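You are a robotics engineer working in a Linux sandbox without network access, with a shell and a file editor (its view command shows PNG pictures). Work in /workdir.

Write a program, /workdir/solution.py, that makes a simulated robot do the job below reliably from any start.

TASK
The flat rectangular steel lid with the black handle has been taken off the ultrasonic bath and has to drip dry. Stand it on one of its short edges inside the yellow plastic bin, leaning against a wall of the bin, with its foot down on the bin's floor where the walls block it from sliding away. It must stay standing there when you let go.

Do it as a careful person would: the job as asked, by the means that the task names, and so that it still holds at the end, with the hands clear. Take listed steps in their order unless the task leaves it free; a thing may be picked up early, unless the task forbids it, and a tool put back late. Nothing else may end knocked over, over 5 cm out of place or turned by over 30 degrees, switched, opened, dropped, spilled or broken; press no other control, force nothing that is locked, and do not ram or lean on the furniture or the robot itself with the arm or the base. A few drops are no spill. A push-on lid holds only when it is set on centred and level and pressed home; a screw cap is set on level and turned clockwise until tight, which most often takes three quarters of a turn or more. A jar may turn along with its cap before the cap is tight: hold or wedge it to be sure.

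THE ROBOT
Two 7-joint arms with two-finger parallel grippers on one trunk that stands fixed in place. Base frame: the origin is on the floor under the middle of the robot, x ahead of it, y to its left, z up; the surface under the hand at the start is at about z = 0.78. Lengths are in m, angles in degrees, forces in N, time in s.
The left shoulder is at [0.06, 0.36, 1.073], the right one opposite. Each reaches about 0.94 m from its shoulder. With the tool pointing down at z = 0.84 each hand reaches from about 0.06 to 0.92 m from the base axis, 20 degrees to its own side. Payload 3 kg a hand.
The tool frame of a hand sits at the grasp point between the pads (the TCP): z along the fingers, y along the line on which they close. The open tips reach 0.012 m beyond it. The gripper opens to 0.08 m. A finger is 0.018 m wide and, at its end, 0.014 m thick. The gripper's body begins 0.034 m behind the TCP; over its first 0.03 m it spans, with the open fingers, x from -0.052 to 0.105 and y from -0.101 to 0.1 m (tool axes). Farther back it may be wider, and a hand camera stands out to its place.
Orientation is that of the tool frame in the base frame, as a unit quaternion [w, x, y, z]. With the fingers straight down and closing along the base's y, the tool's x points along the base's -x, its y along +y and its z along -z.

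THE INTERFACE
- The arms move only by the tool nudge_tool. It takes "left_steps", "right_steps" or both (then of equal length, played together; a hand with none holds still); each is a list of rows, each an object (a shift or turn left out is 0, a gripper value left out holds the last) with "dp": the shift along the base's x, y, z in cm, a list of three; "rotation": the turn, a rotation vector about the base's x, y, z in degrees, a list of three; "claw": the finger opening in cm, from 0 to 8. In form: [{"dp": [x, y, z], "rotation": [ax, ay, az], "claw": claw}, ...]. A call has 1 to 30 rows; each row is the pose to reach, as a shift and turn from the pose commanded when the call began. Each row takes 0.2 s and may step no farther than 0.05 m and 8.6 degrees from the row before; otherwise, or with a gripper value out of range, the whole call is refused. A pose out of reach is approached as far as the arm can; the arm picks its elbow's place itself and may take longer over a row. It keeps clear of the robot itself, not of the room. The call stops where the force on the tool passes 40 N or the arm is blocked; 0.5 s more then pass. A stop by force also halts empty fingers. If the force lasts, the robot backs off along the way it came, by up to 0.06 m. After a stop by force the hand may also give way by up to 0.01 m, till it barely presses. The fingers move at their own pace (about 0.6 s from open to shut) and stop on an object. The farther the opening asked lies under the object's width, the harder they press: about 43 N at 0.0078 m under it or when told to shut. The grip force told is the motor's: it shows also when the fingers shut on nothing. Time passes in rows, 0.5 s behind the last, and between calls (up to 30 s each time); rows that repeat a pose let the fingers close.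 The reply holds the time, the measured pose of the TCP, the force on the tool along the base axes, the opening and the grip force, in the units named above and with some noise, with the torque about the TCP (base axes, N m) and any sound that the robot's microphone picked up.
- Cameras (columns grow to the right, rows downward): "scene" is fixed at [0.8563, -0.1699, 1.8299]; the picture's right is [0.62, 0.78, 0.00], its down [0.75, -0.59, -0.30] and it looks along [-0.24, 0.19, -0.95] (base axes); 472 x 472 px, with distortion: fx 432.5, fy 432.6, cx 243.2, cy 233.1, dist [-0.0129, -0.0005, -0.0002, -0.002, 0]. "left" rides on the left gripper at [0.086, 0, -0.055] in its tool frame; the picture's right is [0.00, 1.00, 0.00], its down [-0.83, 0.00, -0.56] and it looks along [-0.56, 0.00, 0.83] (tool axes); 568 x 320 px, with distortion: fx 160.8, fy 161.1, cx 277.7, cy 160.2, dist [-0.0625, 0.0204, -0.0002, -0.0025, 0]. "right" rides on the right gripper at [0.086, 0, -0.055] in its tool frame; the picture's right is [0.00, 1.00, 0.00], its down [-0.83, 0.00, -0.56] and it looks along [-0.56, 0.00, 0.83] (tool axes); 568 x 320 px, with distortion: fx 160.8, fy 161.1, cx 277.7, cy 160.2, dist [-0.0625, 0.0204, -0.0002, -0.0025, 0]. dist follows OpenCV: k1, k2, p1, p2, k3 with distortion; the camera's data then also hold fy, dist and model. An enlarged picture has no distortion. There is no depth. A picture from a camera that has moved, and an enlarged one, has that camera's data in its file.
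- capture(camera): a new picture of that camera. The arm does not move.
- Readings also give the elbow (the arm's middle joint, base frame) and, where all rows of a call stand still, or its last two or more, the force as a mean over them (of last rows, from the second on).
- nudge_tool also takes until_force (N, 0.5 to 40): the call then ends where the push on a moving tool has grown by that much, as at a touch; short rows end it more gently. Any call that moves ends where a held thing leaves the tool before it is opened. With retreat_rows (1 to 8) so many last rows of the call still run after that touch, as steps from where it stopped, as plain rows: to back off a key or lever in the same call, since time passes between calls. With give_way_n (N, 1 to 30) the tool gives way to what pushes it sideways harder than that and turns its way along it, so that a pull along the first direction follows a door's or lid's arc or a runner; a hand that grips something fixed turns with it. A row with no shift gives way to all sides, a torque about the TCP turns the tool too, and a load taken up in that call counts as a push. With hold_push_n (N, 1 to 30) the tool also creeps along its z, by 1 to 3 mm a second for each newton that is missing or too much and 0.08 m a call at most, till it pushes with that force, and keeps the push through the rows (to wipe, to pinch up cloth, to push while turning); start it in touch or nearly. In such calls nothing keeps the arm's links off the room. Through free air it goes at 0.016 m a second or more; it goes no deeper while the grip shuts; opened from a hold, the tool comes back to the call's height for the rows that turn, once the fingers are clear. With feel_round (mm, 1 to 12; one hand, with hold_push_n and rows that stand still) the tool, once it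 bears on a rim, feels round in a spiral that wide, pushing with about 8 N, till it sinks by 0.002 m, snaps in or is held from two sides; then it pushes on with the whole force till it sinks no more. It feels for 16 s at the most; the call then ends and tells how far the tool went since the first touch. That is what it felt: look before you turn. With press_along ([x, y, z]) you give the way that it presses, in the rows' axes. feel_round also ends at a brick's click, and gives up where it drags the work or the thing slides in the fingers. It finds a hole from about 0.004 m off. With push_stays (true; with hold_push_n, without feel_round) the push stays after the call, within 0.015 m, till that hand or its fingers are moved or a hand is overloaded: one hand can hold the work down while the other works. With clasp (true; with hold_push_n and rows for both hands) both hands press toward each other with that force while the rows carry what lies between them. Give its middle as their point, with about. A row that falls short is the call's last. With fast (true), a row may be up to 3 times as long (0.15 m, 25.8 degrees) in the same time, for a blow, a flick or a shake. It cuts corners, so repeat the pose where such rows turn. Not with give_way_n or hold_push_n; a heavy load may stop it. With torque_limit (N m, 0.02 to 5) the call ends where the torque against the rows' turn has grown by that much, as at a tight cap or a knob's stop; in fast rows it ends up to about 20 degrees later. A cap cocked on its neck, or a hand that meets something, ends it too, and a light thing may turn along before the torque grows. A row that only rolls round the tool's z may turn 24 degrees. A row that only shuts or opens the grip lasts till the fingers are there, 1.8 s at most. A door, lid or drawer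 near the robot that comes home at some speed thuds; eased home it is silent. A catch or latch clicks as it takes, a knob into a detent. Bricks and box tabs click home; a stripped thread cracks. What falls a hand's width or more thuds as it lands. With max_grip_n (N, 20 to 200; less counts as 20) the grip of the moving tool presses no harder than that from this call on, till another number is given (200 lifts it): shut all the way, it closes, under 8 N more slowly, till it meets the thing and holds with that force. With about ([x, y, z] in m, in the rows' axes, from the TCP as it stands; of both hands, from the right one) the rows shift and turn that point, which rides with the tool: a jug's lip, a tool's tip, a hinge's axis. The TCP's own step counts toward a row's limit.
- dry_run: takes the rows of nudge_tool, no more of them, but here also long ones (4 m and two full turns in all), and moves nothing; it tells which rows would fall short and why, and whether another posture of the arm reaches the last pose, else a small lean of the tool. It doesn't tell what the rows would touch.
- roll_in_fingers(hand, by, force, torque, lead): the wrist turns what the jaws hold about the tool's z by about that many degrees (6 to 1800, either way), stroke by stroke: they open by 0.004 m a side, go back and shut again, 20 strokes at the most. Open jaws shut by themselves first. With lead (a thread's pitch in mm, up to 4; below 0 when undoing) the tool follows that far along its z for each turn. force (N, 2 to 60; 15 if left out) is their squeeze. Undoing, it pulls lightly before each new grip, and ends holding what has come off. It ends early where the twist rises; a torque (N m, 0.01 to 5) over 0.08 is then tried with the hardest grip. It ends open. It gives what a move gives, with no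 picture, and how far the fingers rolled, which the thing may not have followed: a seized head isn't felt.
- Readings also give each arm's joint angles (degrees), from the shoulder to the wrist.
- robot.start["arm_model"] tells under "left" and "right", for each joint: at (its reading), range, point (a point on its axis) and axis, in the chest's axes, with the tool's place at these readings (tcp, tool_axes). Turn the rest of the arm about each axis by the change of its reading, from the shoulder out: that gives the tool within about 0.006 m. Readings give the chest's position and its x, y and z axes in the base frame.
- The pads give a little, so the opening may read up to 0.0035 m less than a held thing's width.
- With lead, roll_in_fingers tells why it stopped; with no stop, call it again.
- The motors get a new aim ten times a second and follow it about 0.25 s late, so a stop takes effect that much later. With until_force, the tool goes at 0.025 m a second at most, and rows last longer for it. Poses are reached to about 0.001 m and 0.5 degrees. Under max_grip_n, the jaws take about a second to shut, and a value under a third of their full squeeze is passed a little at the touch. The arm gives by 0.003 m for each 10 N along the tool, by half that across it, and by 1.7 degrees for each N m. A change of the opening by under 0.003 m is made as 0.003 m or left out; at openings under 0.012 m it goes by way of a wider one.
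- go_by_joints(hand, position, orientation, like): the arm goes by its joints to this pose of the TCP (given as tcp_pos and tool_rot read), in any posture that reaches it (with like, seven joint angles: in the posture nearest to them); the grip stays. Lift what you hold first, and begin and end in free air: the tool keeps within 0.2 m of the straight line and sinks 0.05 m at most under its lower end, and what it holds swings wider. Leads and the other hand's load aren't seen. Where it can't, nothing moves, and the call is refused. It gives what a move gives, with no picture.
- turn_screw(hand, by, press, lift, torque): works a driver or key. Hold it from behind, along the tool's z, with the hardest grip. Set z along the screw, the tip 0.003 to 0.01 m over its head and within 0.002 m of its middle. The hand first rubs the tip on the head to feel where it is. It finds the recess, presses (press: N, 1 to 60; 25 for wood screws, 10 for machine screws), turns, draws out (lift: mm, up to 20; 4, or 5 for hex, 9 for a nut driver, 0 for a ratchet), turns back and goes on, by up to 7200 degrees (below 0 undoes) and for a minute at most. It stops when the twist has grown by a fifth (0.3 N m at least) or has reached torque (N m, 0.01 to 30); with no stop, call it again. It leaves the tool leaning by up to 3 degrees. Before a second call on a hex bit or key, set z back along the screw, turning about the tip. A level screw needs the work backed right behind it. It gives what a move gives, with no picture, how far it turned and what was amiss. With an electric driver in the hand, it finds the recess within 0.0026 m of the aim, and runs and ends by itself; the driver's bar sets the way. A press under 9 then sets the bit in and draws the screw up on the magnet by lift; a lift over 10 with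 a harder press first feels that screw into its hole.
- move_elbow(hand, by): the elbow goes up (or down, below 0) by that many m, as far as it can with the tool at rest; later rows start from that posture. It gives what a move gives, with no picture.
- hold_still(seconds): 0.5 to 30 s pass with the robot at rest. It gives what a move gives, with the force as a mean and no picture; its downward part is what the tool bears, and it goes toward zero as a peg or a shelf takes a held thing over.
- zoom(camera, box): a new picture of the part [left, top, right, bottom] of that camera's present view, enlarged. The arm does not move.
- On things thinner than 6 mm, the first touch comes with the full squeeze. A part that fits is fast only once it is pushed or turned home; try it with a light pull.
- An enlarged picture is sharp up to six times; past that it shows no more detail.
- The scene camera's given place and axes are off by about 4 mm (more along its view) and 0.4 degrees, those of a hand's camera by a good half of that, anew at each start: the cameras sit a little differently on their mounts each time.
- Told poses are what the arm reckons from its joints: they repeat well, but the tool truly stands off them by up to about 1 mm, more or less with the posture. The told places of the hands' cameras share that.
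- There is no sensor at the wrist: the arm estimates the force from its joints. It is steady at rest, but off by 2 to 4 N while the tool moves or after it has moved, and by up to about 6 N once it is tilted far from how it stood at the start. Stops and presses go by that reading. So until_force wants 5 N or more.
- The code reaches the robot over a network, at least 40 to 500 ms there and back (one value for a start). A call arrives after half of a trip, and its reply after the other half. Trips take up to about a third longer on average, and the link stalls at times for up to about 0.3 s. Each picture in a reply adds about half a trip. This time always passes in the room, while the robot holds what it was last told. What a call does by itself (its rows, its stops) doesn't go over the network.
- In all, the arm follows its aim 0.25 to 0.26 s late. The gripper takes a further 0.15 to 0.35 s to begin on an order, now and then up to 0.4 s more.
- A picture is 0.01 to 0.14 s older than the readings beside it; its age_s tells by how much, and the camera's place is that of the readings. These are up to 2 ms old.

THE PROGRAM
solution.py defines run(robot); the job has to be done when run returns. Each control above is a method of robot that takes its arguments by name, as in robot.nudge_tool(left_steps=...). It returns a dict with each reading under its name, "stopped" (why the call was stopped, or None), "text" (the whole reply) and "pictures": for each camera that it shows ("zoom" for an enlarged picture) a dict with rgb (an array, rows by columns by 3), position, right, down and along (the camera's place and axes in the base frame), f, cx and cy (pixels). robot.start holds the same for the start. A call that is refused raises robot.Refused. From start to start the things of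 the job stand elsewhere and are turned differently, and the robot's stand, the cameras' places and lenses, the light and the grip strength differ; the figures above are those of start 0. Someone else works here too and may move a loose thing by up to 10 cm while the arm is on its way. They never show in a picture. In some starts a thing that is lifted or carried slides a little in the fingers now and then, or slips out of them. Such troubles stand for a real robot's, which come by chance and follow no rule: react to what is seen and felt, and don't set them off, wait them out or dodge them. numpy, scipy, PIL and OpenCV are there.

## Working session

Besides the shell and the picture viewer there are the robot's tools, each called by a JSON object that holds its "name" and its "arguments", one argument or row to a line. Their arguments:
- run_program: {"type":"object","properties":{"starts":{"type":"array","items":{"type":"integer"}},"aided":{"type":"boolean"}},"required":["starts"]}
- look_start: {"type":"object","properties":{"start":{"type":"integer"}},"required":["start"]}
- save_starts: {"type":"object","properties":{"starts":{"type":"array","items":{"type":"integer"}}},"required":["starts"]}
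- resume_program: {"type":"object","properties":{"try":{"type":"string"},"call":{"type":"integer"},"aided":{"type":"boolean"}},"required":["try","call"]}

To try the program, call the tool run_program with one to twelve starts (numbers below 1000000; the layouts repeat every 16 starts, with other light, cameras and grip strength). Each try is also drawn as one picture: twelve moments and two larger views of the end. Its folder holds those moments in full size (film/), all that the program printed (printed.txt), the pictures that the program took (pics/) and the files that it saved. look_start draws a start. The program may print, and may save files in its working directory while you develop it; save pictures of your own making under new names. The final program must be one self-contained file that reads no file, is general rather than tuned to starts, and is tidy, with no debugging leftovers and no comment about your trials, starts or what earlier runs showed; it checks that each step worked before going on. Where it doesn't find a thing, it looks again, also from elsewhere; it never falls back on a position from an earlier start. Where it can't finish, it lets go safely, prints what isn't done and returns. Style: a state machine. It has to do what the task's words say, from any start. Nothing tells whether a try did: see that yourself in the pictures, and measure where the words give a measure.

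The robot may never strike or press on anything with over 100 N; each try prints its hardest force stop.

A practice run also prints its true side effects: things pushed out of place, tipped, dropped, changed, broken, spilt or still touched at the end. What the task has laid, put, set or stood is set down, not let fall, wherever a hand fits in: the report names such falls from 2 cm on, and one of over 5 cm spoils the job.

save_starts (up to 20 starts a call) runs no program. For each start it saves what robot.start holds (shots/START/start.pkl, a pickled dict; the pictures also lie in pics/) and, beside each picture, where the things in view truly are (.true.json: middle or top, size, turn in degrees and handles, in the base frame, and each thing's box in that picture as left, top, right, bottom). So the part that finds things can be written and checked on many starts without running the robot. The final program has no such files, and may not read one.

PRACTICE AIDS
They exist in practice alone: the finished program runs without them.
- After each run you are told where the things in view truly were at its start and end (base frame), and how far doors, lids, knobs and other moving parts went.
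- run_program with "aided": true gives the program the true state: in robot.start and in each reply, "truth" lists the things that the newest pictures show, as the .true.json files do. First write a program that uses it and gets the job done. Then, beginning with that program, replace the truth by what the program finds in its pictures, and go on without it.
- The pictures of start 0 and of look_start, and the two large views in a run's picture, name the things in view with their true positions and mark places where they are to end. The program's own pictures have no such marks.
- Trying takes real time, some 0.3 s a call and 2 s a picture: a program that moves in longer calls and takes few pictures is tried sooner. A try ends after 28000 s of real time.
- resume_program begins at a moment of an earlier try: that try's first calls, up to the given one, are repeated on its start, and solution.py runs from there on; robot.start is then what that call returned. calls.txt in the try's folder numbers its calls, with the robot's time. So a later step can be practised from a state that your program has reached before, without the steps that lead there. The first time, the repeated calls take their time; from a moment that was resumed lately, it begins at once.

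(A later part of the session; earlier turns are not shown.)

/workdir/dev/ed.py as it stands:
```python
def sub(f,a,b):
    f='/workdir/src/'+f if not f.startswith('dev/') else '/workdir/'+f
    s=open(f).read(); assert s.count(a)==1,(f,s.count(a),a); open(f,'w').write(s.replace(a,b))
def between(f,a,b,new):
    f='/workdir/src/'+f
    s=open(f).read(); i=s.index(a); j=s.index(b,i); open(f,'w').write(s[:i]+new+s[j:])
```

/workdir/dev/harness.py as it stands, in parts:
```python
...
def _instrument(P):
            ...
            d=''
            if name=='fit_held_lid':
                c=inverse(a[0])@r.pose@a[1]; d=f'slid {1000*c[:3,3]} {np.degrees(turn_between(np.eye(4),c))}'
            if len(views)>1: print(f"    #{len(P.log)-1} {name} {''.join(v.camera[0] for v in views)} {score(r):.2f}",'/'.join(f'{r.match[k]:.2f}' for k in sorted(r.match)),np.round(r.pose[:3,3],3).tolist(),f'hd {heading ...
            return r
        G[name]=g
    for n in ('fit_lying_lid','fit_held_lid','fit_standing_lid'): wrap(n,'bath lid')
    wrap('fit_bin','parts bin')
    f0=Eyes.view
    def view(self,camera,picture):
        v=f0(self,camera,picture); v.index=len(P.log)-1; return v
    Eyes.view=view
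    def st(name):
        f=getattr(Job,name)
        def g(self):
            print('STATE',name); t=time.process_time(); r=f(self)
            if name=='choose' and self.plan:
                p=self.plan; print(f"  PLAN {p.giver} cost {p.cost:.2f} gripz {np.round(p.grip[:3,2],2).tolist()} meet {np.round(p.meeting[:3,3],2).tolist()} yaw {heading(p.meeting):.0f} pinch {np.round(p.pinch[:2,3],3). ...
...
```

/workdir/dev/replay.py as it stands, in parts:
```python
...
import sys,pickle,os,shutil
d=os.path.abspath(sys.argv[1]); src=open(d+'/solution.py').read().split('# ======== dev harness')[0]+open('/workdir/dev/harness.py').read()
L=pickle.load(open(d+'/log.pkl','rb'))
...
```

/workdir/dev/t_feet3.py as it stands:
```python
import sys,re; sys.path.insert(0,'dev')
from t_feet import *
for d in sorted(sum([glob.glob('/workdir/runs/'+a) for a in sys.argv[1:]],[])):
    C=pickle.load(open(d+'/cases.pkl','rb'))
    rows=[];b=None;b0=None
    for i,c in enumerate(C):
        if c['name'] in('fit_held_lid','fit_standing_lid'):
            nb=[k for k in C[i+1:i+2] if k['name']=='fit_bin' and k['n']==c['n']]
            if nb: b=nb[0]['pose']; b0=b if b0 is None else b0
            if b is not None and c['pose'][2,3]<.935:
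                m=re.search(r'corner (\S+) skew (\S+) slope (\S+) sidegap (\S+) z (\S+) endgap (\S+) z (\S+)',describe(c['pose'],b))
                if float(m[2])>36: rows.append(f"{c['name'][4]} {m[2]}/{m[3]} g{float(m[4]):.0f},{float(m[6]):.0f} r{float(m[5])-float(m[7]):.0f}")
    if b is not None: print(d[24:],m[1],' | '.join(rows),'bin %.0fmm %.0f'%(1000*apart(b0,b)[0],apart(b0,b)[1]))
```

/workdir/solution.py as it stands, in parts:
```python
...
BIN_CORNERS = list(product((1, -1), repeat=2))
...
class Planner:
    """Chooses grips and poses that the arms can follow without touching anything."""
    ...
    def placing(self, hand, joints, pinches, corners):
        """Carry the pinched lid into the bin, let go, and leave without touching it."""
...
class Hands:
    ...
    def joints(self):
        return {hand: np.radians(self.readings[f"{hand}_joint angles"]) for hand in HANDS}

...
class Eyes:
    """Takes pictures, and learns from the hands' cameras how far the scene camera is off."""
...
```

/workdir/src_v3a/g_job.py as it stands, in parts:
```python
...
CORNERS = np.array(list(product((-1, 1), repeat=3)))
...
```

{"name": "run_program", "arguments": {
  "starts": [2114,2130,2132]
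}}

```text
start 2114: the program ran to its end; ended at 111 s after 78 calls; force stops 0; side effects: none; picture: runs/059_start2114/film.png
truly, at the start (base frame, m): bath lid middle [0.895, 0.192, 0.796], turned -6.0 degrees; parts bin middle [0.854, -0.095, 0.842], turned 76.0 degrees; valve spring middle [0.67, -0.33, 0.805], turned -90.0 degrees; valve spring middle [0.67, -0.372, 0.805], turned -50.0 degrees; engine valve middle [0.728, -0.33, 0.835], turned -90.0 degrees; engine valve middle [0.728, -0.372, 0.835], turned -90.0 degrees; valve spring middle [0.67, -0.414, 0.805], turned -10.0 degrees; engine valve middle [0.728, -0.414, 0.835], turned -90.0 degrees; valve spring middle [0.67, -0.456, 0.805], turned 30.0 degrees; long steel tray middle [0.698, -0.43, 0.791], turned -90.0 degrees; engine valve middle [0.728, -0.456, 0.835], turned -90.0 degrees
truly, at the end (base frame, m): bath lid middle [0.904, -0.106, 0.915], turned -56.0 degrees; parts bin middle [0.864, -0.102, 0.842], turned 79.0 degrees; valve spring middle [0.67, -0.33, 0.805], turned -90.0 degrees; valve spring middle [0.67, -0.372, 0.805], turned -50.0 degrees; valve spring middle [0.67, -0.414, 0.805], turned -10.0 degrees; engine valve middle [0.728, -0.33, 0.835], turned -90.0 degrees; engine valve middle [0.728, -0.372, 0.835], turned -90.0 degrees; valve spring middle [0.67, -0.456, 0.805], turned 30.0 degrees; engine valve middle [0.728, -0.414, 0.835], turned -90.0 degrees
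truly, parts that move: air valve lever turns from 0 (shut) to 90 (open) degrees: 0 at the start, 0 to 0 on the way, 0 at the end; tester probe slides from 0 (shut) to 110 (open) mm: 0 at the start, 0 to 0 on the way, 0 at the end; air pressure selector turns from -45 (shut) to 45 (open) degrees: 45 at the start, 45 to 45 on the way, 45 at the end; measure button slides from 0 (shut) to 4 (open) mm: -0 at the start, -0 to -0 on the way, -0 at the end; blow-off hood turns from 0 (shut) to 105 (open) degrees: -0 at the start, -0 to -0 on the way, -0 at the end; blow-off stop button slides from 0 (shut) to 4 (open) mm: -0 at the start, -0 to -0 on the way, -0 at the end; blow-off start button slides from 0 (shut) to 4 (open) mm: -0 at the start, -0 to -0 on the way, -0 at the end
Done: the lid leans in the bin, 12 degrees from upright.

start 2130: the program ran to its end; ended at 140 s after 78 calls; force stops 0; side effects: none; picture: runs/059_start2130/film.png
truly, at the start (base frame, m): bath lid middle [0.895, 0.192, 0.796], turned -6.0 degrees; parts bin middle [0.854, -0.095, 0.842], turned 76.0 degrees
truly, at the end (base frame, m): bath lid middle [0.902, -0.11, 0.916], turned -57.0 degrees; parts bin middle [0.861, -0.103, 0.842], turned 77.0 degrees; valve spring middle [0.67, -0.33, 0.805], turned -90.0 degrees; valve spring middle [0.67, -0.372, 0.805], turned -50.0 degrees; valve spring middle [0.67, -0.414, 0.805], turned -10.0 degrees; engine valve middle [0.728, -0.33, 0.835], turned -90.0 degrees; engine valve middle [0.728, -0.372, 0.835], turned -90.0 degrees; valve spring middle [0.67, -0.456, 0.805], turned 30.0 degrees; engine valve middle [0.728, -0.414, 0.835], turned -90.0 degrees
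truly, parts that move: measure button slides from 0 (shut) to 4 (open) mm: -0 at the start, -0 to -0 on the way, -0 at the end; air valve lever turns from 0 (shut) to 90 (open) degrees: 0 at the start, 0 to 0 on the way, 0 at the end; tester probe slides from 0 (shut) to 110 (open) mm: 0 at the start, 0 to 0 on the way, 0 at the end; air pressure selector turns from -45 (shut) to 45 (open) degrees: 45 at the start, 45 to 45 on the way, 45 at the end; blow-off hood turns from 0 (shut) to 105 (open) degrees: -0 at the start, -0 to -0 on the way, -0 at the end; blow-off stop button slides from 0 (shut) to 4 (open) mm: -0 at the start, -0 to -0 on the way, -0 at the end
Done: the lid leans in the bin, 12 degrees from upright.

start 2132: the program ran to its end; ended at 113 s after 93 calls; force stops 0; side effects: none; picture: runs/059_start2132/film.png
truly, at the start (base frame, m): bath lid middle [0.742, 0.259, 0.796], turned -96.0 degrees; parts bin middle [0.808, -0.105, 0.842], turned -111.0 degrees; valve spring middle [0.722, -0.282, 0.805], turned -90.0 degrees; valve spring middle [0.722, -0.324, 0.805], turned -50.0 degrees
truly, at the end (base frame, m): bath lid middle [0.855, -0.129, 0.915], turned -159.0 degrees; parts bin middle [0.82, -0.111, 0.842], turned -114.0 degrees; valve spring middle [0.722, -0.282, 0.805], turned -90.0 degrees; valve spring middle [0.722, -0.324, 0.805], turned -50.0 degrees; valve spring middle [0.722, -0.366, 0.805], turned -10.0 degrees; valve spring middle [0.722, -0.408, 0.805], turned 30.0 degrees
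truly, parts that move: measure button slides from 0 (shut) to 4 (open) mm: -0 at the start, -0 to -0 on the way, -0 at the end; tester probe slides from 0 (shut) to 110 (open) mm: 0 at the start, 0 to 0 on the way, 0 at the end; air valve lever turns from 0 (shut) to 90 (open) degrees: 0 at the start, 0 to 0 on the way, 0 at the end; rinse water lever turns from 0 (shut) to 80 (open) degrees: 0 at the start, 0 to 0 on the way, 0 at the end; air pressure selector turns from -45 (shut) to 45 (open) degrees: 45 at the start, 45 to 45 on the way, 45 at the end; blow-off hood turns from 0 (shut) to 105 (open) degrees: -0 at the start, -0 to -0 on the way, -0 at the end; blow-off stop button slides from 0 (shut) to 4 (open) mm: -0 at the start, -0 to -0 on the way, -0 at the end; blow-off start button slides from 0 (shut) to 4 (open) mm: -0 at the start, -0 to -0 on the way, -0 at the end
Setback in grasp: the lid is no longer where it lay | Done: the lid leans in the bin, 12 degrees from upright.
```

```bash
cd /workdir; python3 - <<'E'
import sys; sys.path.insert(0,'dev')
from ed import *
sub('dev/harness.py',"    f0=Eyes.view\n","""    bc=Planner.best_corner
    def best_corner(self,hand,pinch):
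        print('  CORNERS',self.placing(hand,self.joints[hand],np.array([pinch]*4),BIN_CORNERS).cost); return bc(self,hand,pinch)
    Planner.best_corner=best_corner
    f0=Eyes.view
""")
E
cat src/*.py dev/harness.py > solution.py
cat > dev/t_watch.py <<'E'
import re,glob,sys,numpy as np
for d in sorted(sum([glob.glob('/workdir/runs/'+a) for a in sys.argv[1:]],[])):
    t=open(d+'/out.txt').read()
    st=re.findall(r'^STATE (\w+)',t,re.M)
    like=max(max(abs(int(x)) for x in m.split(',')) for m in re.findall(r'like \[([^\]]*)\]',t))
    plan=re.findall(r'PLAN (\w)\w+ cost ([\d.]+).*pinch \[[\d.]+, ([-\d.]+)\]',t)
    cor=[min(map(float,m.split())) for m in re.findall(r'CORNERS \[([^\]]*)\]',t)]
    sc=[float(x) for x in re.findall(r'fit_(?:held|standing)_lid \w+ ([\d.]+)',t)]
    print(d[-4:],len(st),[s for s in st if s in('put_back','recover','take_up','fetch')],'like',like,plan[-1],cor,'minscore',min(sc),'ey',max(re.findall(r'ey=([\d.]+)',t)))
E
python3 dev/t_watch.py '059*'
```

```text
2114 12 [] like 4 ('l', '5.39', '0.065') [] minscore 0.82 ey 0.323
2130 12 [] like 3 ('l', '5.28', '0.065') [] minscore 0.81 ey 0.321
2132 16 ['recover'] like 3 ('l', '3.31', '0.0') [] minscore 0.78 ey 0.328
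```

{"name": "run_program", "arguments": {
  "starts": [2136,2137,2138,2139,2140,2141,2142,2143,2144,2145,2146,2147]
}}

```text
start 2136: the program ran to its end; ended at 111 s after 78 calls; force stops 0; side effects: none; picture: runs/060_start2136/film.png
truly, at the start (base frame, m): bath lid middle [0.723, 0.248, 0.796], turned -68.0 degrees; parts bin middle [0.825, -0.113, 0.842], turned -10.0 degrees; valve spring middle [0.722, -0.286, 0.805], turned -90.0 degrees; valve spring middle [0.722, -0.328, 0.805], turned -50.0 degrees; engine valve middle [0.78, -0.286, 0.835], turned -90.0 degrees; valve spring middle [0.722, -0.37, 0.805], turned -10.0 degrees; engine valve middle [0.78, -0.328, 0.835], turned -90.0 degrees; engine valve middle [0.78, -0.37, 0.835], turned -90.0 degrees; valve spring middle [0.722, -0.412, 0.805], turned 30.0 degrees; engine valve middle [0.78, -0.412, 0.835], turned -90.0 degrees; long steel tray middle [0.75, -0.386, 0.791], turned -90.0 degrees
truly, at the end (base frame, m): bath lid middle [0.817, -0.164, 0.915], turned 123.0 degrees; parts bin middle [0.827, -0.124, 0.842], turned -11.0 degrees; valve spring middle [0.722, -0.286, 0.805], turned -90.0 degrees; valve spring middle [0.722, -0.328, 0.805], turned -50.0 degrees; valve spring middle [0.722, -0.37, 0.805], turned -10.0 degrees; valve spring middle [0.722, -0.412, 0.805], turned 30.0 degrees
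truly, parts that move: measure button slides from 0 (shut) to 4 (open) mm: -0 at the start, -0 to -0 on the way, -0 at the end; tester probe slides from 0 (shut) to 110 (open) mm: 0 at the start, 0 to 0 on the way, 0 at the end; air valve lever turns from 0 (shut) to 90 (open) degrees: 0 at the start, 0 to 0 on the way, 0 at the end; rinse water lever turns from 0 (shut) to 80 (open) degrees: 0 at the start, 0 to 0 on the way, 0 at the end; blow-off hood turns from 0 (shut) to 105 (open) degrees: -0 at the start, -0 to -0 on the way, -0 at the end; air pressure selector turns from -45 (shut) to 45 (open) degrees: 45 at the start, 45 to 45 on the way, 45 at the end; blow-off stop button slides from 0 (shut) to 4 (open) mm: -0 at the start, -0 to -0 on the way, -0 at the end
Done: the lid leans in the bin, 12 degrees from upright.

start 2137: the program ran to its end; ended at 121 s after 78 calls; force stops 0; side effects: none; picture: runs/060_start2137/film.png
truly, at the start (base frame, m): bath lid middle [0.677, 0.088, 0.796], turned -4.0 degrees; parts bin middle [0.755, -0.162, 0.842], turned 170.0 degrees; valve spring middle [0.672, -0.349, 0.805], turned -90.0 degrees; engine valve middle [0.73, -0.349, 0.835], turned -90.0 degrees; valve spring middle [0.672, -0.391, 0.805], turned -50.0 degrees
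truly, at the end (base frame, m): bath lid middle [0.761, -0.11, 0.916], turned -143.0 degrees; parts bin middle [0.756, -0.152, 0.842], turned 171.0 degrees; valve spring middle [0.672, -0.349, 0.805], turned -90.0 degrees; valve spring middle [0.672, -0.391, 0.805], turned -50.0 degrees; valve spring middle [0.672, -0.433, 0.805], turned -10.0 degrees; engine valve middle [0.73, -0.349, 0.835], turned -90.0 degrees; engine valve middle [0.73, -0.391, 0.835], turned -90.0 degrees; valve spring middle [0.672, -0.475, 0.805], turned 30.0 degrees; engine valve middle [0.73, -0.433, 0.835], turned -90.0 degrees
truly, parts that move: air pressure selector turns from -45 (shut) to 45 (open) degrees: 45 at the start, 45 to 45 on the way, 45 at the end; air valve lever turns from 0 (shut) to 90 (open) degrees: 0 at the start, 0 to 0 on the way, 0 at the end; tester probe slides from 0 (shut) to 110 (open) mm: 0 at the start, 0 to 0 on the way, 0 at the end; measure button slides from 0 (shut) to 4 (open) mm: -0 at the start, -0 to -0 on the way, -0 at the end; blow-off hood turns from 0 (shut) to 105 (open) degrees: -0 at the start, -0 to -0 on the way, -0 at the end; blow-off start button slides from 0 (shut) to 4 (open) mm: -0 at the start, -0 to -0 on the way, -0 at the end
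Done: the lid leans in the bin, 11 degrees from upright.

start 2138: the program ran to its end; ended at 112 s after 78 calls; force stops 0; side effects: none; picture: runs/060_start2138/film.png
truly, at the start (base frame, m): bath lid middle [0.881, 0.151, 0.796], turned -53.0 degrees; parts bin middle [0.775, -0.167, 0.842], turned 175.0 degrees
truly, at the end (base frame, m): bath lid middle [0.778, -0.116, 0.915], turned -138.0 degrees; parts bin middle [0.778, -0.156, 0.842], turned 177.0 degrees
truly, parts that move: measure button slides from 0 (shut) to 4 (open) mm: -0 at the start, -0 to -0 on the way, -0 at the end; air valve lever turns from 0 (shut) to 90 (open) degrees: 0 at the start, 0 to 0 on the way, 0 at the end; tester probe slides from 0 (shut) to 110 (open) mm: 0 at the start, 0 to 0 on the way, 0 at the end; air pressure selector turns from -45 (shut) to 45 (open) degrees: 45 at the start, 45 to 45 on the way, 45 at the end; blow-off hood turns from 0 (shut) to 105 (open) degrees: -0 at the start, -0 to -0 on the way, -0 at the end; blow-off stop button slides from 0 (shut) to 4 (open) mm: -0 at the start, -0 to -0 on the way, -0 at the end
Done: the lid leans in the bin, 12 degrees from upright.

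start 2139: the program ran to its end; ended at 84 s after 78 calls; force stops 0; side effects: none; picture: runs/060_start2139/film.png
truly, at the start (base frame, m): bath lid middle [0.803, 0.274, 0.796], turned -60.0 degrees; parts bin middle [0.924, -0.033, 0.842], turned -132.0 degrees; valve spring middle [0.772, -0.279, 0.805], turned -90.0 degrees; valve spring middle [0.772, -0.321, 0.805], turned -50.0 degrees; valve spring middle [0.772, -0.363, 0.805], turned -10.0 degrees
truly, at the end (base frame, m): bath lid middle [0.885, -0.001, 0.915], turned -84.0 degrees; parts bin middle [0.918, -0.025, 0.842], turned -130.0 degrees
truly, parts that move: measure button slides from 0 (shut) to 4 (open) mm: -0 at the start, -0 to -0 on the way, -0 at the end; tester probe slides from 0 (shut) to 110 (open) mm: 0 at the start, 0 to 0 on the way, 0 at the end; air valve lever turns from 0 (shut) to 90 (open) degrees: 0 at the start, 0 to 0 on the way, 0 at the end; blow-off hood turns from 0 (shut) to 105 (open) degrees: -0 at the start, -0 to -0 on the way, -0 at the end; air pressure selector turns from -45 (shut) to 45 (open) degrees: 45 at the start, 45 to 45 on the way, 45 at the end
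Done: the lid leans in the bin, 12 degrees from upright.

start 2140: the program ran to its end; ended at 178 s after 116 calls; force stops 0; side effects: none; picture: runs/060_start2140/film.png
truly, at the start (base frame, m): bath lid middle [0.739, 0.288, 0.796], turned 3.0 degrees; parts bin middle [0.759, 0.036, 0.842], turned 128.0 degrees; lab beaker middle [0.78, 0.47, 0.827], turned -90.0 degrees
truly, at the end (base frame, m): bath lid middle [0.801, 0.07, 0.916], turned 80.0 degrees; parts bin middle [0.766, 0.047, 0.842], turned 125.0 degrees; valve spring middle [0.722, -0.306, 0.805], turned -90.0 degrees; valve spring middle [0.722, -0.348, 0.805], turned -50.0 degrees; valve spring middle [0.722, -0.39, 0.805], turned -10.0 degrees; valve spring middle [0.722, -0.432, 0.805], turned 30.0 degrees
truly, parts that move: measure button slides from 0 (shut) to 4 (open) mm: -0 at the start, -0 to -0 on the way, -0 at the end; tester probe slides from 0 (shut) to 110 (open) mm: 0 at the start, 0 to 0 on the way, 0 at the end; rinse water lever turns from 0 (shut) to 80 (open) degrees: 0 at the start, 0 to 0 on the way, 0 at the end; air valve lever turns from 0 (shut) to 90 (open) degrees: 0 at the start, 0 to 0 on the way, 0 at the end; air pressure selector turns from -45 (shut) to 45 (open) degrees: 45 at the start, 45 to 45 on the way, 45 at the end
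Setback in grasp: the lid is no longer where it lay | Setback in lift: the left hand did not arrive: stopped in row 7 (left hand): the held thin | Done: the lid leans in the bin, 11 degrees from upright.

start 2141: the program ran to its end; ended at 159 s after 121 calls; force stops 0; side effects: none; picture: runs/060_start2141/film.png
truly, at the start (base frame, m): bath lid middle [0.791, 0.061, 0.796], turned -4.0 degrees; parts bin middle [0.833, -0.168, 0.842], turned 76.0 degrees; valve spring middle [0.744, -0.38, 0.805], turned -90.0 degrees
truly, at the end (base frame, m): bath lid middle [0.883, -0.181, 0.916], turned -56.0 degrees; parts bin middle [0.841, -0.174, 0.842], turned 78.0 degrees; valve spring middle [0.744, -0.38, 0.805], turned -90.0 degrees
truly, parts that move: air pressure selector turns from -45 (shut) to 45 (open) degrees: 45 at the start, 45 to 45 on the way, 45 at the end; air valve lever turns from 0 (shut) to 90 (open) degrees: 0 at the start, 0 to 0 on the way, 0 at the end; tester probe slides from 0 (shut) to 110 (open) mm: 0 at the start, 0 to 0 on the way, 0 at the end; blow-off hood turns from 0 (shut) to 105 (open) degrees: -0 at the start, -0 to -0 on the way, -0 at the end; measure button slides from 0 (shut) to 4 (open) mm: -0 at the start, -0 to -0 on the way, -0 at the end; blow-off stop button slides from 0 (shut) to 4 (open) mm: -0 at the start, -0 to -0 on the way, -0 at the end; blow-off start button slides from 0 (shut) to 4 (open) mm: -0 at the start, -0 to -0 on the way, -0 at the end
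Setback in grasp: the lid is no longer where it lay | Setback in lift: the left hand did not arrive: stopped in row 10 (left hand): the held thi | Done: the lid leans in the bin, 11 degrees from upright.

start 2142: the program ran to its end; ended at 100 s after 78 calls; force stops 0; side effects: none; picture: runs/060_start2142/film.png
truly, at the start (base frame, m): bath lid middle [0.724, 0.26, 0.796], turned -125.0 degrees; parts bin middle [0.812, -0.071, 0.842], turned 143.0 degrees
truly, at the end (base frame, m): bath lid middle [0.84, -0.031, 0.916], turned -169.0 degrees; parts bin middle [0.817, -0.066, 0.842], turned 145.0 degrees; valve spring middle [0.722, -0.309, 0.805], turned -90.0 degrees; valve spring middle [0.722, -0.351, 0.805], turned -50.0 degrees; valve spring middle [0.722, -0.393, 0.805], turned -10.0 degrees; valve spring middle [0.722, -0.435, 0.805], turned 30.0 degrees
truly, parts that move: tester probe slides from 0 (shut) to 110 (open) mm: 0 at the start, 0 to 0 on the way, 0 at the end; air valve lever turns from 0 (shut) to 90 (open) degrees: 0 at the start, 0 to 0 on the way, 0 at the end; measure button slides from 0 (shut) to 4 (open) mm: -0 at the start, -0 to -0 on the way, -0 at the end; blow-off hood turns from 0 (shut) to 105 (open) degrees: -0 at the start, -0 to -0 on the way, -0 at the end; air pressure selector turns from -45 (shut) to 45 (open) degrees: 45 at the start, 45 to 45 on the way, 45 at the end
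Done: the lid leans in the bin, 11 degrees from upright.

start 2143: the program ran to its end; ended at 119 s after 93 calls; force stops 0; side effects: none; picture: runs/060_start2143/film.png
truly, at the start (base frame, m): bath lid middle [0.801, 0.275, 0.796], turned 31.0 degrees; parts bin middle [0.881, -0.017, 0.842], turned -81.0 degrees; valve spring middle [0.772, -0.229, 0.805], turned -90.0 degrees; valve spring middle [0.772, -0.271, 0.805], turned -50.0 degrees; engine valve middle [0.83, -0.229, 0.835], turned -90.0 degrees; engine valve middle [0.83, -0.271, 0.835], turned -90.0 degrees; valve spring middle [0.772, -0.313, 0.805], turned -10.0 degrees; engine valve middle [0.83, -0.313, 0.835], turned -90.0 degrees
truly, at the end (base frame, m): bath lid middle [0.931, -0.011, 0.916], turned -35.0 degrees; parts bin middle [0.888, -0.019, 0.842], turned -81.0 degrees
truly, parts that move: measure button slides from 0 (shut) to 4 (open) mm: -0 at the start, -0 to -0 on the way, -0 at the end; tester probe slides from 0 (shut) to 110 (open) mm: 0 at the start, 0 to 0 on the way, 0 at the end; air valve lever turns from 0 (shut) to 90 (open) degrees: 0 at the start, 0 to 0 on the way, 0 at the end; blow-off hood turns from 0 (shut) to 105 (open) degrees: -0 at the start, -0 to -0 on the way, -0 at the end; air pressure selector turns from -45 (shut) to 45 (open) degrees: 45 at the start, 45 to 45 on the way, 45 at the end; blow-off stop button slides from 0 (shut) to 4 (open) mm: -0 at the start, -0 to -0 on the way, -0 at the end
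Setback in grasp: the lid is no longer where it lay | Done: the lid leans in the bin, 10 degrees from upright.

start 2144: the program ran to its end; ended at 135 s after 93 calls; force stops 0; side effects: none; picture: runs/060_start2144/film.png
truly, at the start (base frame, m): bath lid middle [0.763, 0.251, 0.796], turned -154.0 degrees; parts bin middle [0.744, -0.153, 0.842], turned 51.0 degrees; valve spring middle [0.722, -0.35, 0.805], turned -90.0 degrees; valve spring middle [0.722, -0.392, 0.805], turned -50.0 degrees; engine valve middle [0.78, -0.35, 0.835], turned -90.0 degrees; engine valve middle [0.78, -0.392, 0.835], turned -90.0 degrees; valve spring middle [0.722, -0.434, 0.805], turned -10.0 degrees
truly, at the end (base frame, m): bath lid middle [0.704, -0.123, 0.916], turned -81.0 degrees; parts bin middle [0.739, -0.146, 0.842], turned 53.0 degrees; valve spring middle [0.722, -0.35, 0.805], turned -90.0 degrees; valve spring middle [0.722, -0.392, 0.805], turned -50.0 degrees; valve spring middle [0.722, -0.434, 0.805], turned -10.0 degrees
truly, parts that move: measure button slides from 0 (shut) to 4 (open) mm: -0 at the start, -0 to -0 on the way, -0 at the end; tester probe slides from 0 (shut) to 110 (open) mm: 0 at the start, 0 to 0 on the way, 0 at the end; air valve lever turns from 0 (shut) to 90 (open) degrees: 0 at the start, 0 to 0 on the way, 0 at the end; rinse water lever turns from 0 (shut) to 80 (open) degrees: 0 at the start, 0 to 0 on the way, 0 at the end; blow-off hood turns from 0 (shut) to 105 (open) degrees: -0 at the start, -0 to -0 on the way, -0 at the end; air pressure selector turns from -45 (shut) to 45 (open) degrees: 45 at the start, 45 to 45 on the way, 45 at the end
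Setback in grasp: the lid is no longer where it lay | Done: the lid leans in the bin, 11 degrees from upright.

start 2145: the program ran to its end; ended at 110 s after 78 calls; force stops 0; side effects: none; picture: runs/060_start2145/film.png
truly, at the start (base frame, m): bath lid middle [0.829, 0.206, 0.796], turned 113.0 degrees; parts bin middle [0.854, -0.134, 0.842], turned 45.0 degrees
truly, at the end (base frame, m): bath lid middle [0.819, -0.102, 0.915], turned 92.0 degrees; parts bin middle [0.85, -0.128, 0.842], turned 46.0 degrees; valve spring middle [0.722, -0.416, 0.805], turned -90.0 degrees
truly, parts that move: air valve lever turns from 0 (shut) to 90 (open) degrees: 0 at the start, 0 to 0 on the way, 0 at the end; tester probe slides from 0 (shut) to 110 (open) mm: 0 at the start, 0 to 0 on the way, 0 at the end; air pressure selector turns from -45 (shut) to 45 (open) degrees: 45 at the start, 45 to 45 on the way, 45 at the end; measure button slides from 0 (shut) to 4 (open) mm: -0 at the start, -0 to -0 on the way, -0 at the end; blow-off hood turns from 0 (shut) to 105 (open) degrees: -0 at the start, -0 to -0 on the way, -0 at the end; blow-off stop button slides from 0 (shut) to 4 (open) mm: -0 at the start, -0 to -0 on the way, -0 at the end; blow-off start button slides from 0 (shut) to 4 (open) mm: -0 at the start, -0 to -0 on the way, -0 at the end
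Done: the lid leans in the bin, 12 degrees from upright.

start 2146: the program ran to its end; ended at 115 s after 93 calls; force stops 0; side effects: none; picture: runs/060_start2146/film.png
truly, at the start (base frame, m): bath lid middle [0.895, 0.192, 0.796], turned -6.0 degrees; parts bin middle [0.854, -0.095, 0.842], turned 76.0 degrees; valve spring middle [0.67, -0.33, 0.805], turned -90.0 degrees; valve spring middle [0.67, -0.372, 0.805], turned -50.0 degrees; engine valve middle [0.728, -0.33, 0.835], turned -90.0 degrees
truly, at the end (base frame, m): bath lid middle [0.903, -0.107, 0.915], turned -58.0 degrees; parts bin middle [0.865, -0.102, 0.842], turned 77.0 degrees; valve spring middle [0.67, -0.33, 0.805], turned -90.0 degrees; valve spring middle [0.67, -0.372, 0.805], turned -50.0 degrees; valve spring middle [0.67, -0.414, 0.805], turned -10.0 degrees; engine valve middle [0.728, -0.33, 0.835], turned -90.0 degrees; engine valve middle [0.728, -0.372, 0.835], turned -90.0 degrees; valve spring middle [0.67, -0.456, 0.805], turned 30.0 degrees; engine valve middle [0.728, -0.414, 0.835], turned -90.0 degrees
truly, parts that move: air valve lever turns from 0 (shut) to 90 (open) degrees: 0 at the start, 0 to 0 on the way, 0 at the end; tester probe slides from 0 (shut) to 110 (open) mm: 0 at the start, 0 to 0 on the way, 0 at the end; air pressure selector turns from -45 (shut) to 45 (open) degrees: 45 at the start, 45 to 45 on the way, 45 at the end; measure button slides from 0 (shut) to 4 (open) mm: -0 at the start, -0 to -0 on the way, -0 at the end; blow-off hood turns from 0 (shut) to 105 (open) degrees: -0 at the start, -0 to -0 on the way, -0 at the end; blow-off stop button slides from 0 (shut) to 4 (open) mm: -0 at the start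, -0 to -0 on the way, -0 at the end; blow-off start button slides from 0 (shut) to 4 (open) mm: -0 at the start, -0 to -0 on the way, -0 at the end
Setback in grasp: the lid is no longer where it lay | Done: the lid leans in the bin, 12 degrees from upright.

start 2147: the program ran to its end; ended at 106 s after 78 calls; force stops 0; side effects: none; picture: runs/060_start2147/film.png
truly, at the start (base frame, m): bath lid middle [0.741, 0.333, 0.796], turned -6.0 degrees; parts bin middle [0.82, -0.016, 0.842], turned 140.0 degrees; valve spring middle [0.722, -0.22, 0.805], turned -90.0 degrees; valve spring middle [0.722, -0.262, 0.805], turned -50.0 degrees; engine valve middle [0.78, -0.22, 0.835], turned -90.0 degrees; valve spring middle [0.722, -0.304, 0.805], turned -10.0 degrees
truly, at the end (base frame, m): bath lid middle [0.853, 0.025, 0.915], turned -87.0 degrees; parts bin middle [0.824, -0.002, 0.842], turned 138.0 degrees; valve spring middle [0.722, -0.262, 0.805], turned -50.0 degrees; valve spring middle [0.722, -0.304, 0.805], turned -10.0 degrees; valve spring middle [0.722, -0.22, 0.805], turned -90.0 degrees; valve spring middle [0.722, -0.346, 0.805], turned 30.0 degrees
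truly, parts that move: tester probe slides from 0 (shut) to 110 (open) mm: 0 at the start, 0 to 0 on the way, 0 at the end; air valve lever turns from 0 (shut) to 90 (open) degrees: 0 at the start, 0 to 0 on the way, 0 at the end; measure button slides from 0 (shut) to 4 (open) mm: -0 at the start, -0 to -0 on the way, -0 at the end; air pressure selector turns from -45 (shut) to 45 (open) degrees: 45 at the start, 45 to 45 on the way, 45 at the end; blow-off hood turns from 0 (shut) to 105 (open) degrees: -0 at the start, -0 to -0 on the way, -0 at the end; blow-off stop button slides from 0 (shut) to 4 (open) mm: -0 at the start, -0 to -0 on the way, -0 at the end
Done: the lid leans in the bin, 12 degrees from upright.
```

```bash
cd /workdir; python3 dev/t_watch.py '060*'; python3 dev/t_feet3.py '060*'
```

```text
2136 12 [] like 4 ('l', '3.01', '0.0') [1.5] minscore 0.76 ey 0.359
2137 12 [] like 2 ('l', '1.57', '0.0') [0.2] minscore 0.78 ey 0.349
2138 12 [] like 3 ('l', '3.65', '0.0') [0.2] minscore 0.87 ey 0.367
2139 12 [] like 3 ('l', '4.75', '-0.065') [0.2] minscore 0.85 ey 0.353
2140 21 ['recover', 'recover'] like 8 ('l', '3.05', '0.0') [0.2] minscore 0.83 ey 0.339
2141 21 ['recover', 'recover'] like 3 ('l', '5.51', '0.065') [0.2] minscore 0.81 ey 0.309
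2142 12 [] like 4 ('l', '1.93', '0.0') [0.5] minscore 0.84 ey 0.324
2143 16 ['recover'] like 1 ('l', '4.34', '0.065') [0.2] minscore 0.76 ey 0.355
2144 16 ['recover'] like 2 ('l', '1.46', '0.0') [0.1] minscore 0.82 ey 0.331
2145 12 [] like 10 ('l', '2.81', '0.0') [0.2] minscore 0.78 ey 0.352
2146 16 ['recover'] like 4 ('l', '4.35', '0.065') [0.2] minscore 0.84 ey 0.323
2147 12 [] like 6 ('l', '4.15', '-0.065') [0.1] minscore 0.83 ey 0.355
136 +1-1 h 47.0/78.8 g3,3 r-0 | h 46.5/79.0 g4,4 r0 | s 42.4/77.8 g12,0 r-2 | s 45.4/78.2 g4,5 r0 bin 15mm 179
137 -1-1 h 47.3/79.3 g3,8 r1 | h 46.5/79.1 g4,7 r-1 | s 45.9/78.3 g-0,7 r1 | s 46.0/79.2 g5,4 r-1 bin 8mm 0
138 -1-1 h 47.3/79.4 g5,7 r-0 | h 46.2/78.8 g5,6 r-1 | s 46.6/77.3 g5,6 r-1 | s 45.5/78.2 g3,5 r-0 bin 8mm 2
139 -1-1 h 47.3/79.8 g6,6 r-0 | h 45.8/78.7 g7,7 r-0 | s 45.6/78.6 g7,6 r-0 | s 45.4/78.4 g5,6 r-0 bin 13mm 2
140 +1-1 h 46.9/79.6 g4,6 r-0 | h 45.8/78.9 g5,6 r-2 | s 45.7/79.1 g4,6 r-1 | s 45.8/79.0 g7,3 r0 bin 8mm 2
141 -1-1 h 47.1/79.5 g6,6 r0 | h 45.9/79.0 g7,6 r0 | s 45.8/79.4 g7,6 r1 | s 46.2/78.8 g7,3 r-1 bin 11mm 1
142 -1-1 h 46.6/79.8 g6,3 r0 | h 45.9/79.3 g3,4 r0 | s 45.5/79.0 g3,4 r1 | s 45.8/78.9 g3,5 r0 bin 12mm 178
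143 +1+1 h 46.5/79.4 g5,2 r1 | h 47.3/79.6 g5,3 r0 | s 47.2/80.7 g8,4 r-0 | s 47.0/79.8 g4,3 r0 bin 4mm 0
144 +1+1 h 46.8/79.5 g3,4 r0 | h 45.8/79.3 g4,4 r-0 | s 45.8/78.8 g4,4 r-0 | s 45.3/78.8 g5,6 r-1 bin 13mm 2
145 +1+1 h 47.5/79.5 g5,3 r-1 | h 46.0/78.8 g5,4 r-0 | s 45.9/78.2 g5,3 r-1 | s 45.6/78.3 g1,6 r-0 bin 9mm 2
146 -1-1 h 48.1/79.4 g4,9 r-0 | h 46.3/78.6 g6,9 r-1 | s 45.7/77.9 g6,8 r-0 | s 44.4/77.8 g7,6 r-1 bin 12mm 0
147 +1-1 h 46.9/79.6 g5,9 r1 | h 46.0/78.8 g5,9 r-1 | s 45.5/78.3 g5,8 r-0 | s 44.8/78.0 g8,4 r-1 bin 14mm 2
```

```bash
cd /workdir; cat src/*.py > solution.py; cp solution.py dev/solution_v9.py; python3 dev/unused.py solution.py | grep -v "blank lines"; awk 'length>120' solution.py; grep -n -i "harness\|pickle\|truth\|open(\|trial\|earlier\|start [0-9]" solution.py; diff dev/solution_v7.py solution.py | grep '^>' | cut -c1-130 | head -60
```

```text
unused global run
> BAR_HEIGHT, BAR_HALF, BAR_RADIUS, BAR_BEND = 0.024, 0.0375, 0.0035, 0.015
> # posture: the joints with which a hand stands off its first tool pose; joints: those at its last
> Approach = namedtuple("Approach", "posture joints cost balls")
> Picking = namedtuple("Picking", "lid grip posture joints cost")
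> Taking = namedtuple("Taking", "pinch posture approach placing cost")
> Plan = namedtuple("Plan", "giver lid grip posture meeting meeting_postures pinch cost")
> Drag = namedtuple("Drag", "hand posture first last cost")
> def drawn_out(lid, bin_pose):
>     """The held lid at the height for carrying; out of the bin it goes back the way it came."""
>     inside = slope(lid) > 70 and bin_gap(apply(lid, LID_POINTS), bin_pose).min() < 0
>     return across_corner(bin_pose, corner_faced(lid, bin_pose), OVER_BIN) if inside else raised(lid)
> 
> 
>         """A pose and posture in which the free hand's camera sees the lid's face while it is set down, or None."""
>         return (tools[cost.argmin()], way.joints[cost.argmin()]) if np.isfinite(cost.min()) else None
>         cost += 0.15 * np.abs(come.joints - self.joints[hand]).max(axis=1)
>         return Approach(come.joints, track.joints, cost, np.concatenate([come.balls, track.balls], axis=1))
>         return [Picking(ways[i][0], ways[i][1].tool, track.posture[i], track.joints[i], cost[i])
>         near, postures, approach = near[good], come.posture[good], come.balls[good]
>             taking = Taking(pinches[near[i]], postures[i], approach[i], place.balls[i], total[i])
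>             found.setdefault(where[near[i]], []).append(taking)
>             pinch, posture, approach, placing, _ = takings[index][n]
>                 best = Plan(giver, picking.lid, picking.grip, picking.posture, meetings[index],
>                             {giver: leave.joints[i], OTHER[giver]: posture}, pinch, float(cost))
>             come = self.approach(hand, [firsts, pull @ firsts])
>             costs = come.cost + gap_cost(room) + (aside / 45) ** 2
>             drags += [Drag(hand, come.posture[i], firsts[i], pull @ firsts[i], costs[i])
>                       for i in np.flatnonzero(np.isfinite(costs))]
>     bar = along_line(np.array([-BAR_HALF + 0.01, 0, BAR_HEIGHT]), np.array([BAR_HALF - 0.01, 0, BAR_HEIGHT]), 11)
>         points.append(np.array([end * BAR_HALF, 0, 0.006]))
>     def swing(self, hand, goal, posture):
>         self.hands.swing(drag.hand, drag.first @ STAND_OFF, drag.posture)
>         self.hands.swing(hand, self.lid @ grip @ STAND_OFF, self.plan.posture)
>         if viewpoint:
>             self.hands.swing(OTHER[self.holder], *viewpoint)
>         self.bear(drawn_out(self.held_lid(), self.bin), CAREFUL)
>         self.setbacks += 3 if state in (self.survey, self.fetch, self.recover) else 1
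>         self.hands.swing(hand, self.held_lid() @ hold @ STAND_OFF, self.plan.meeting_postures[hand])
```

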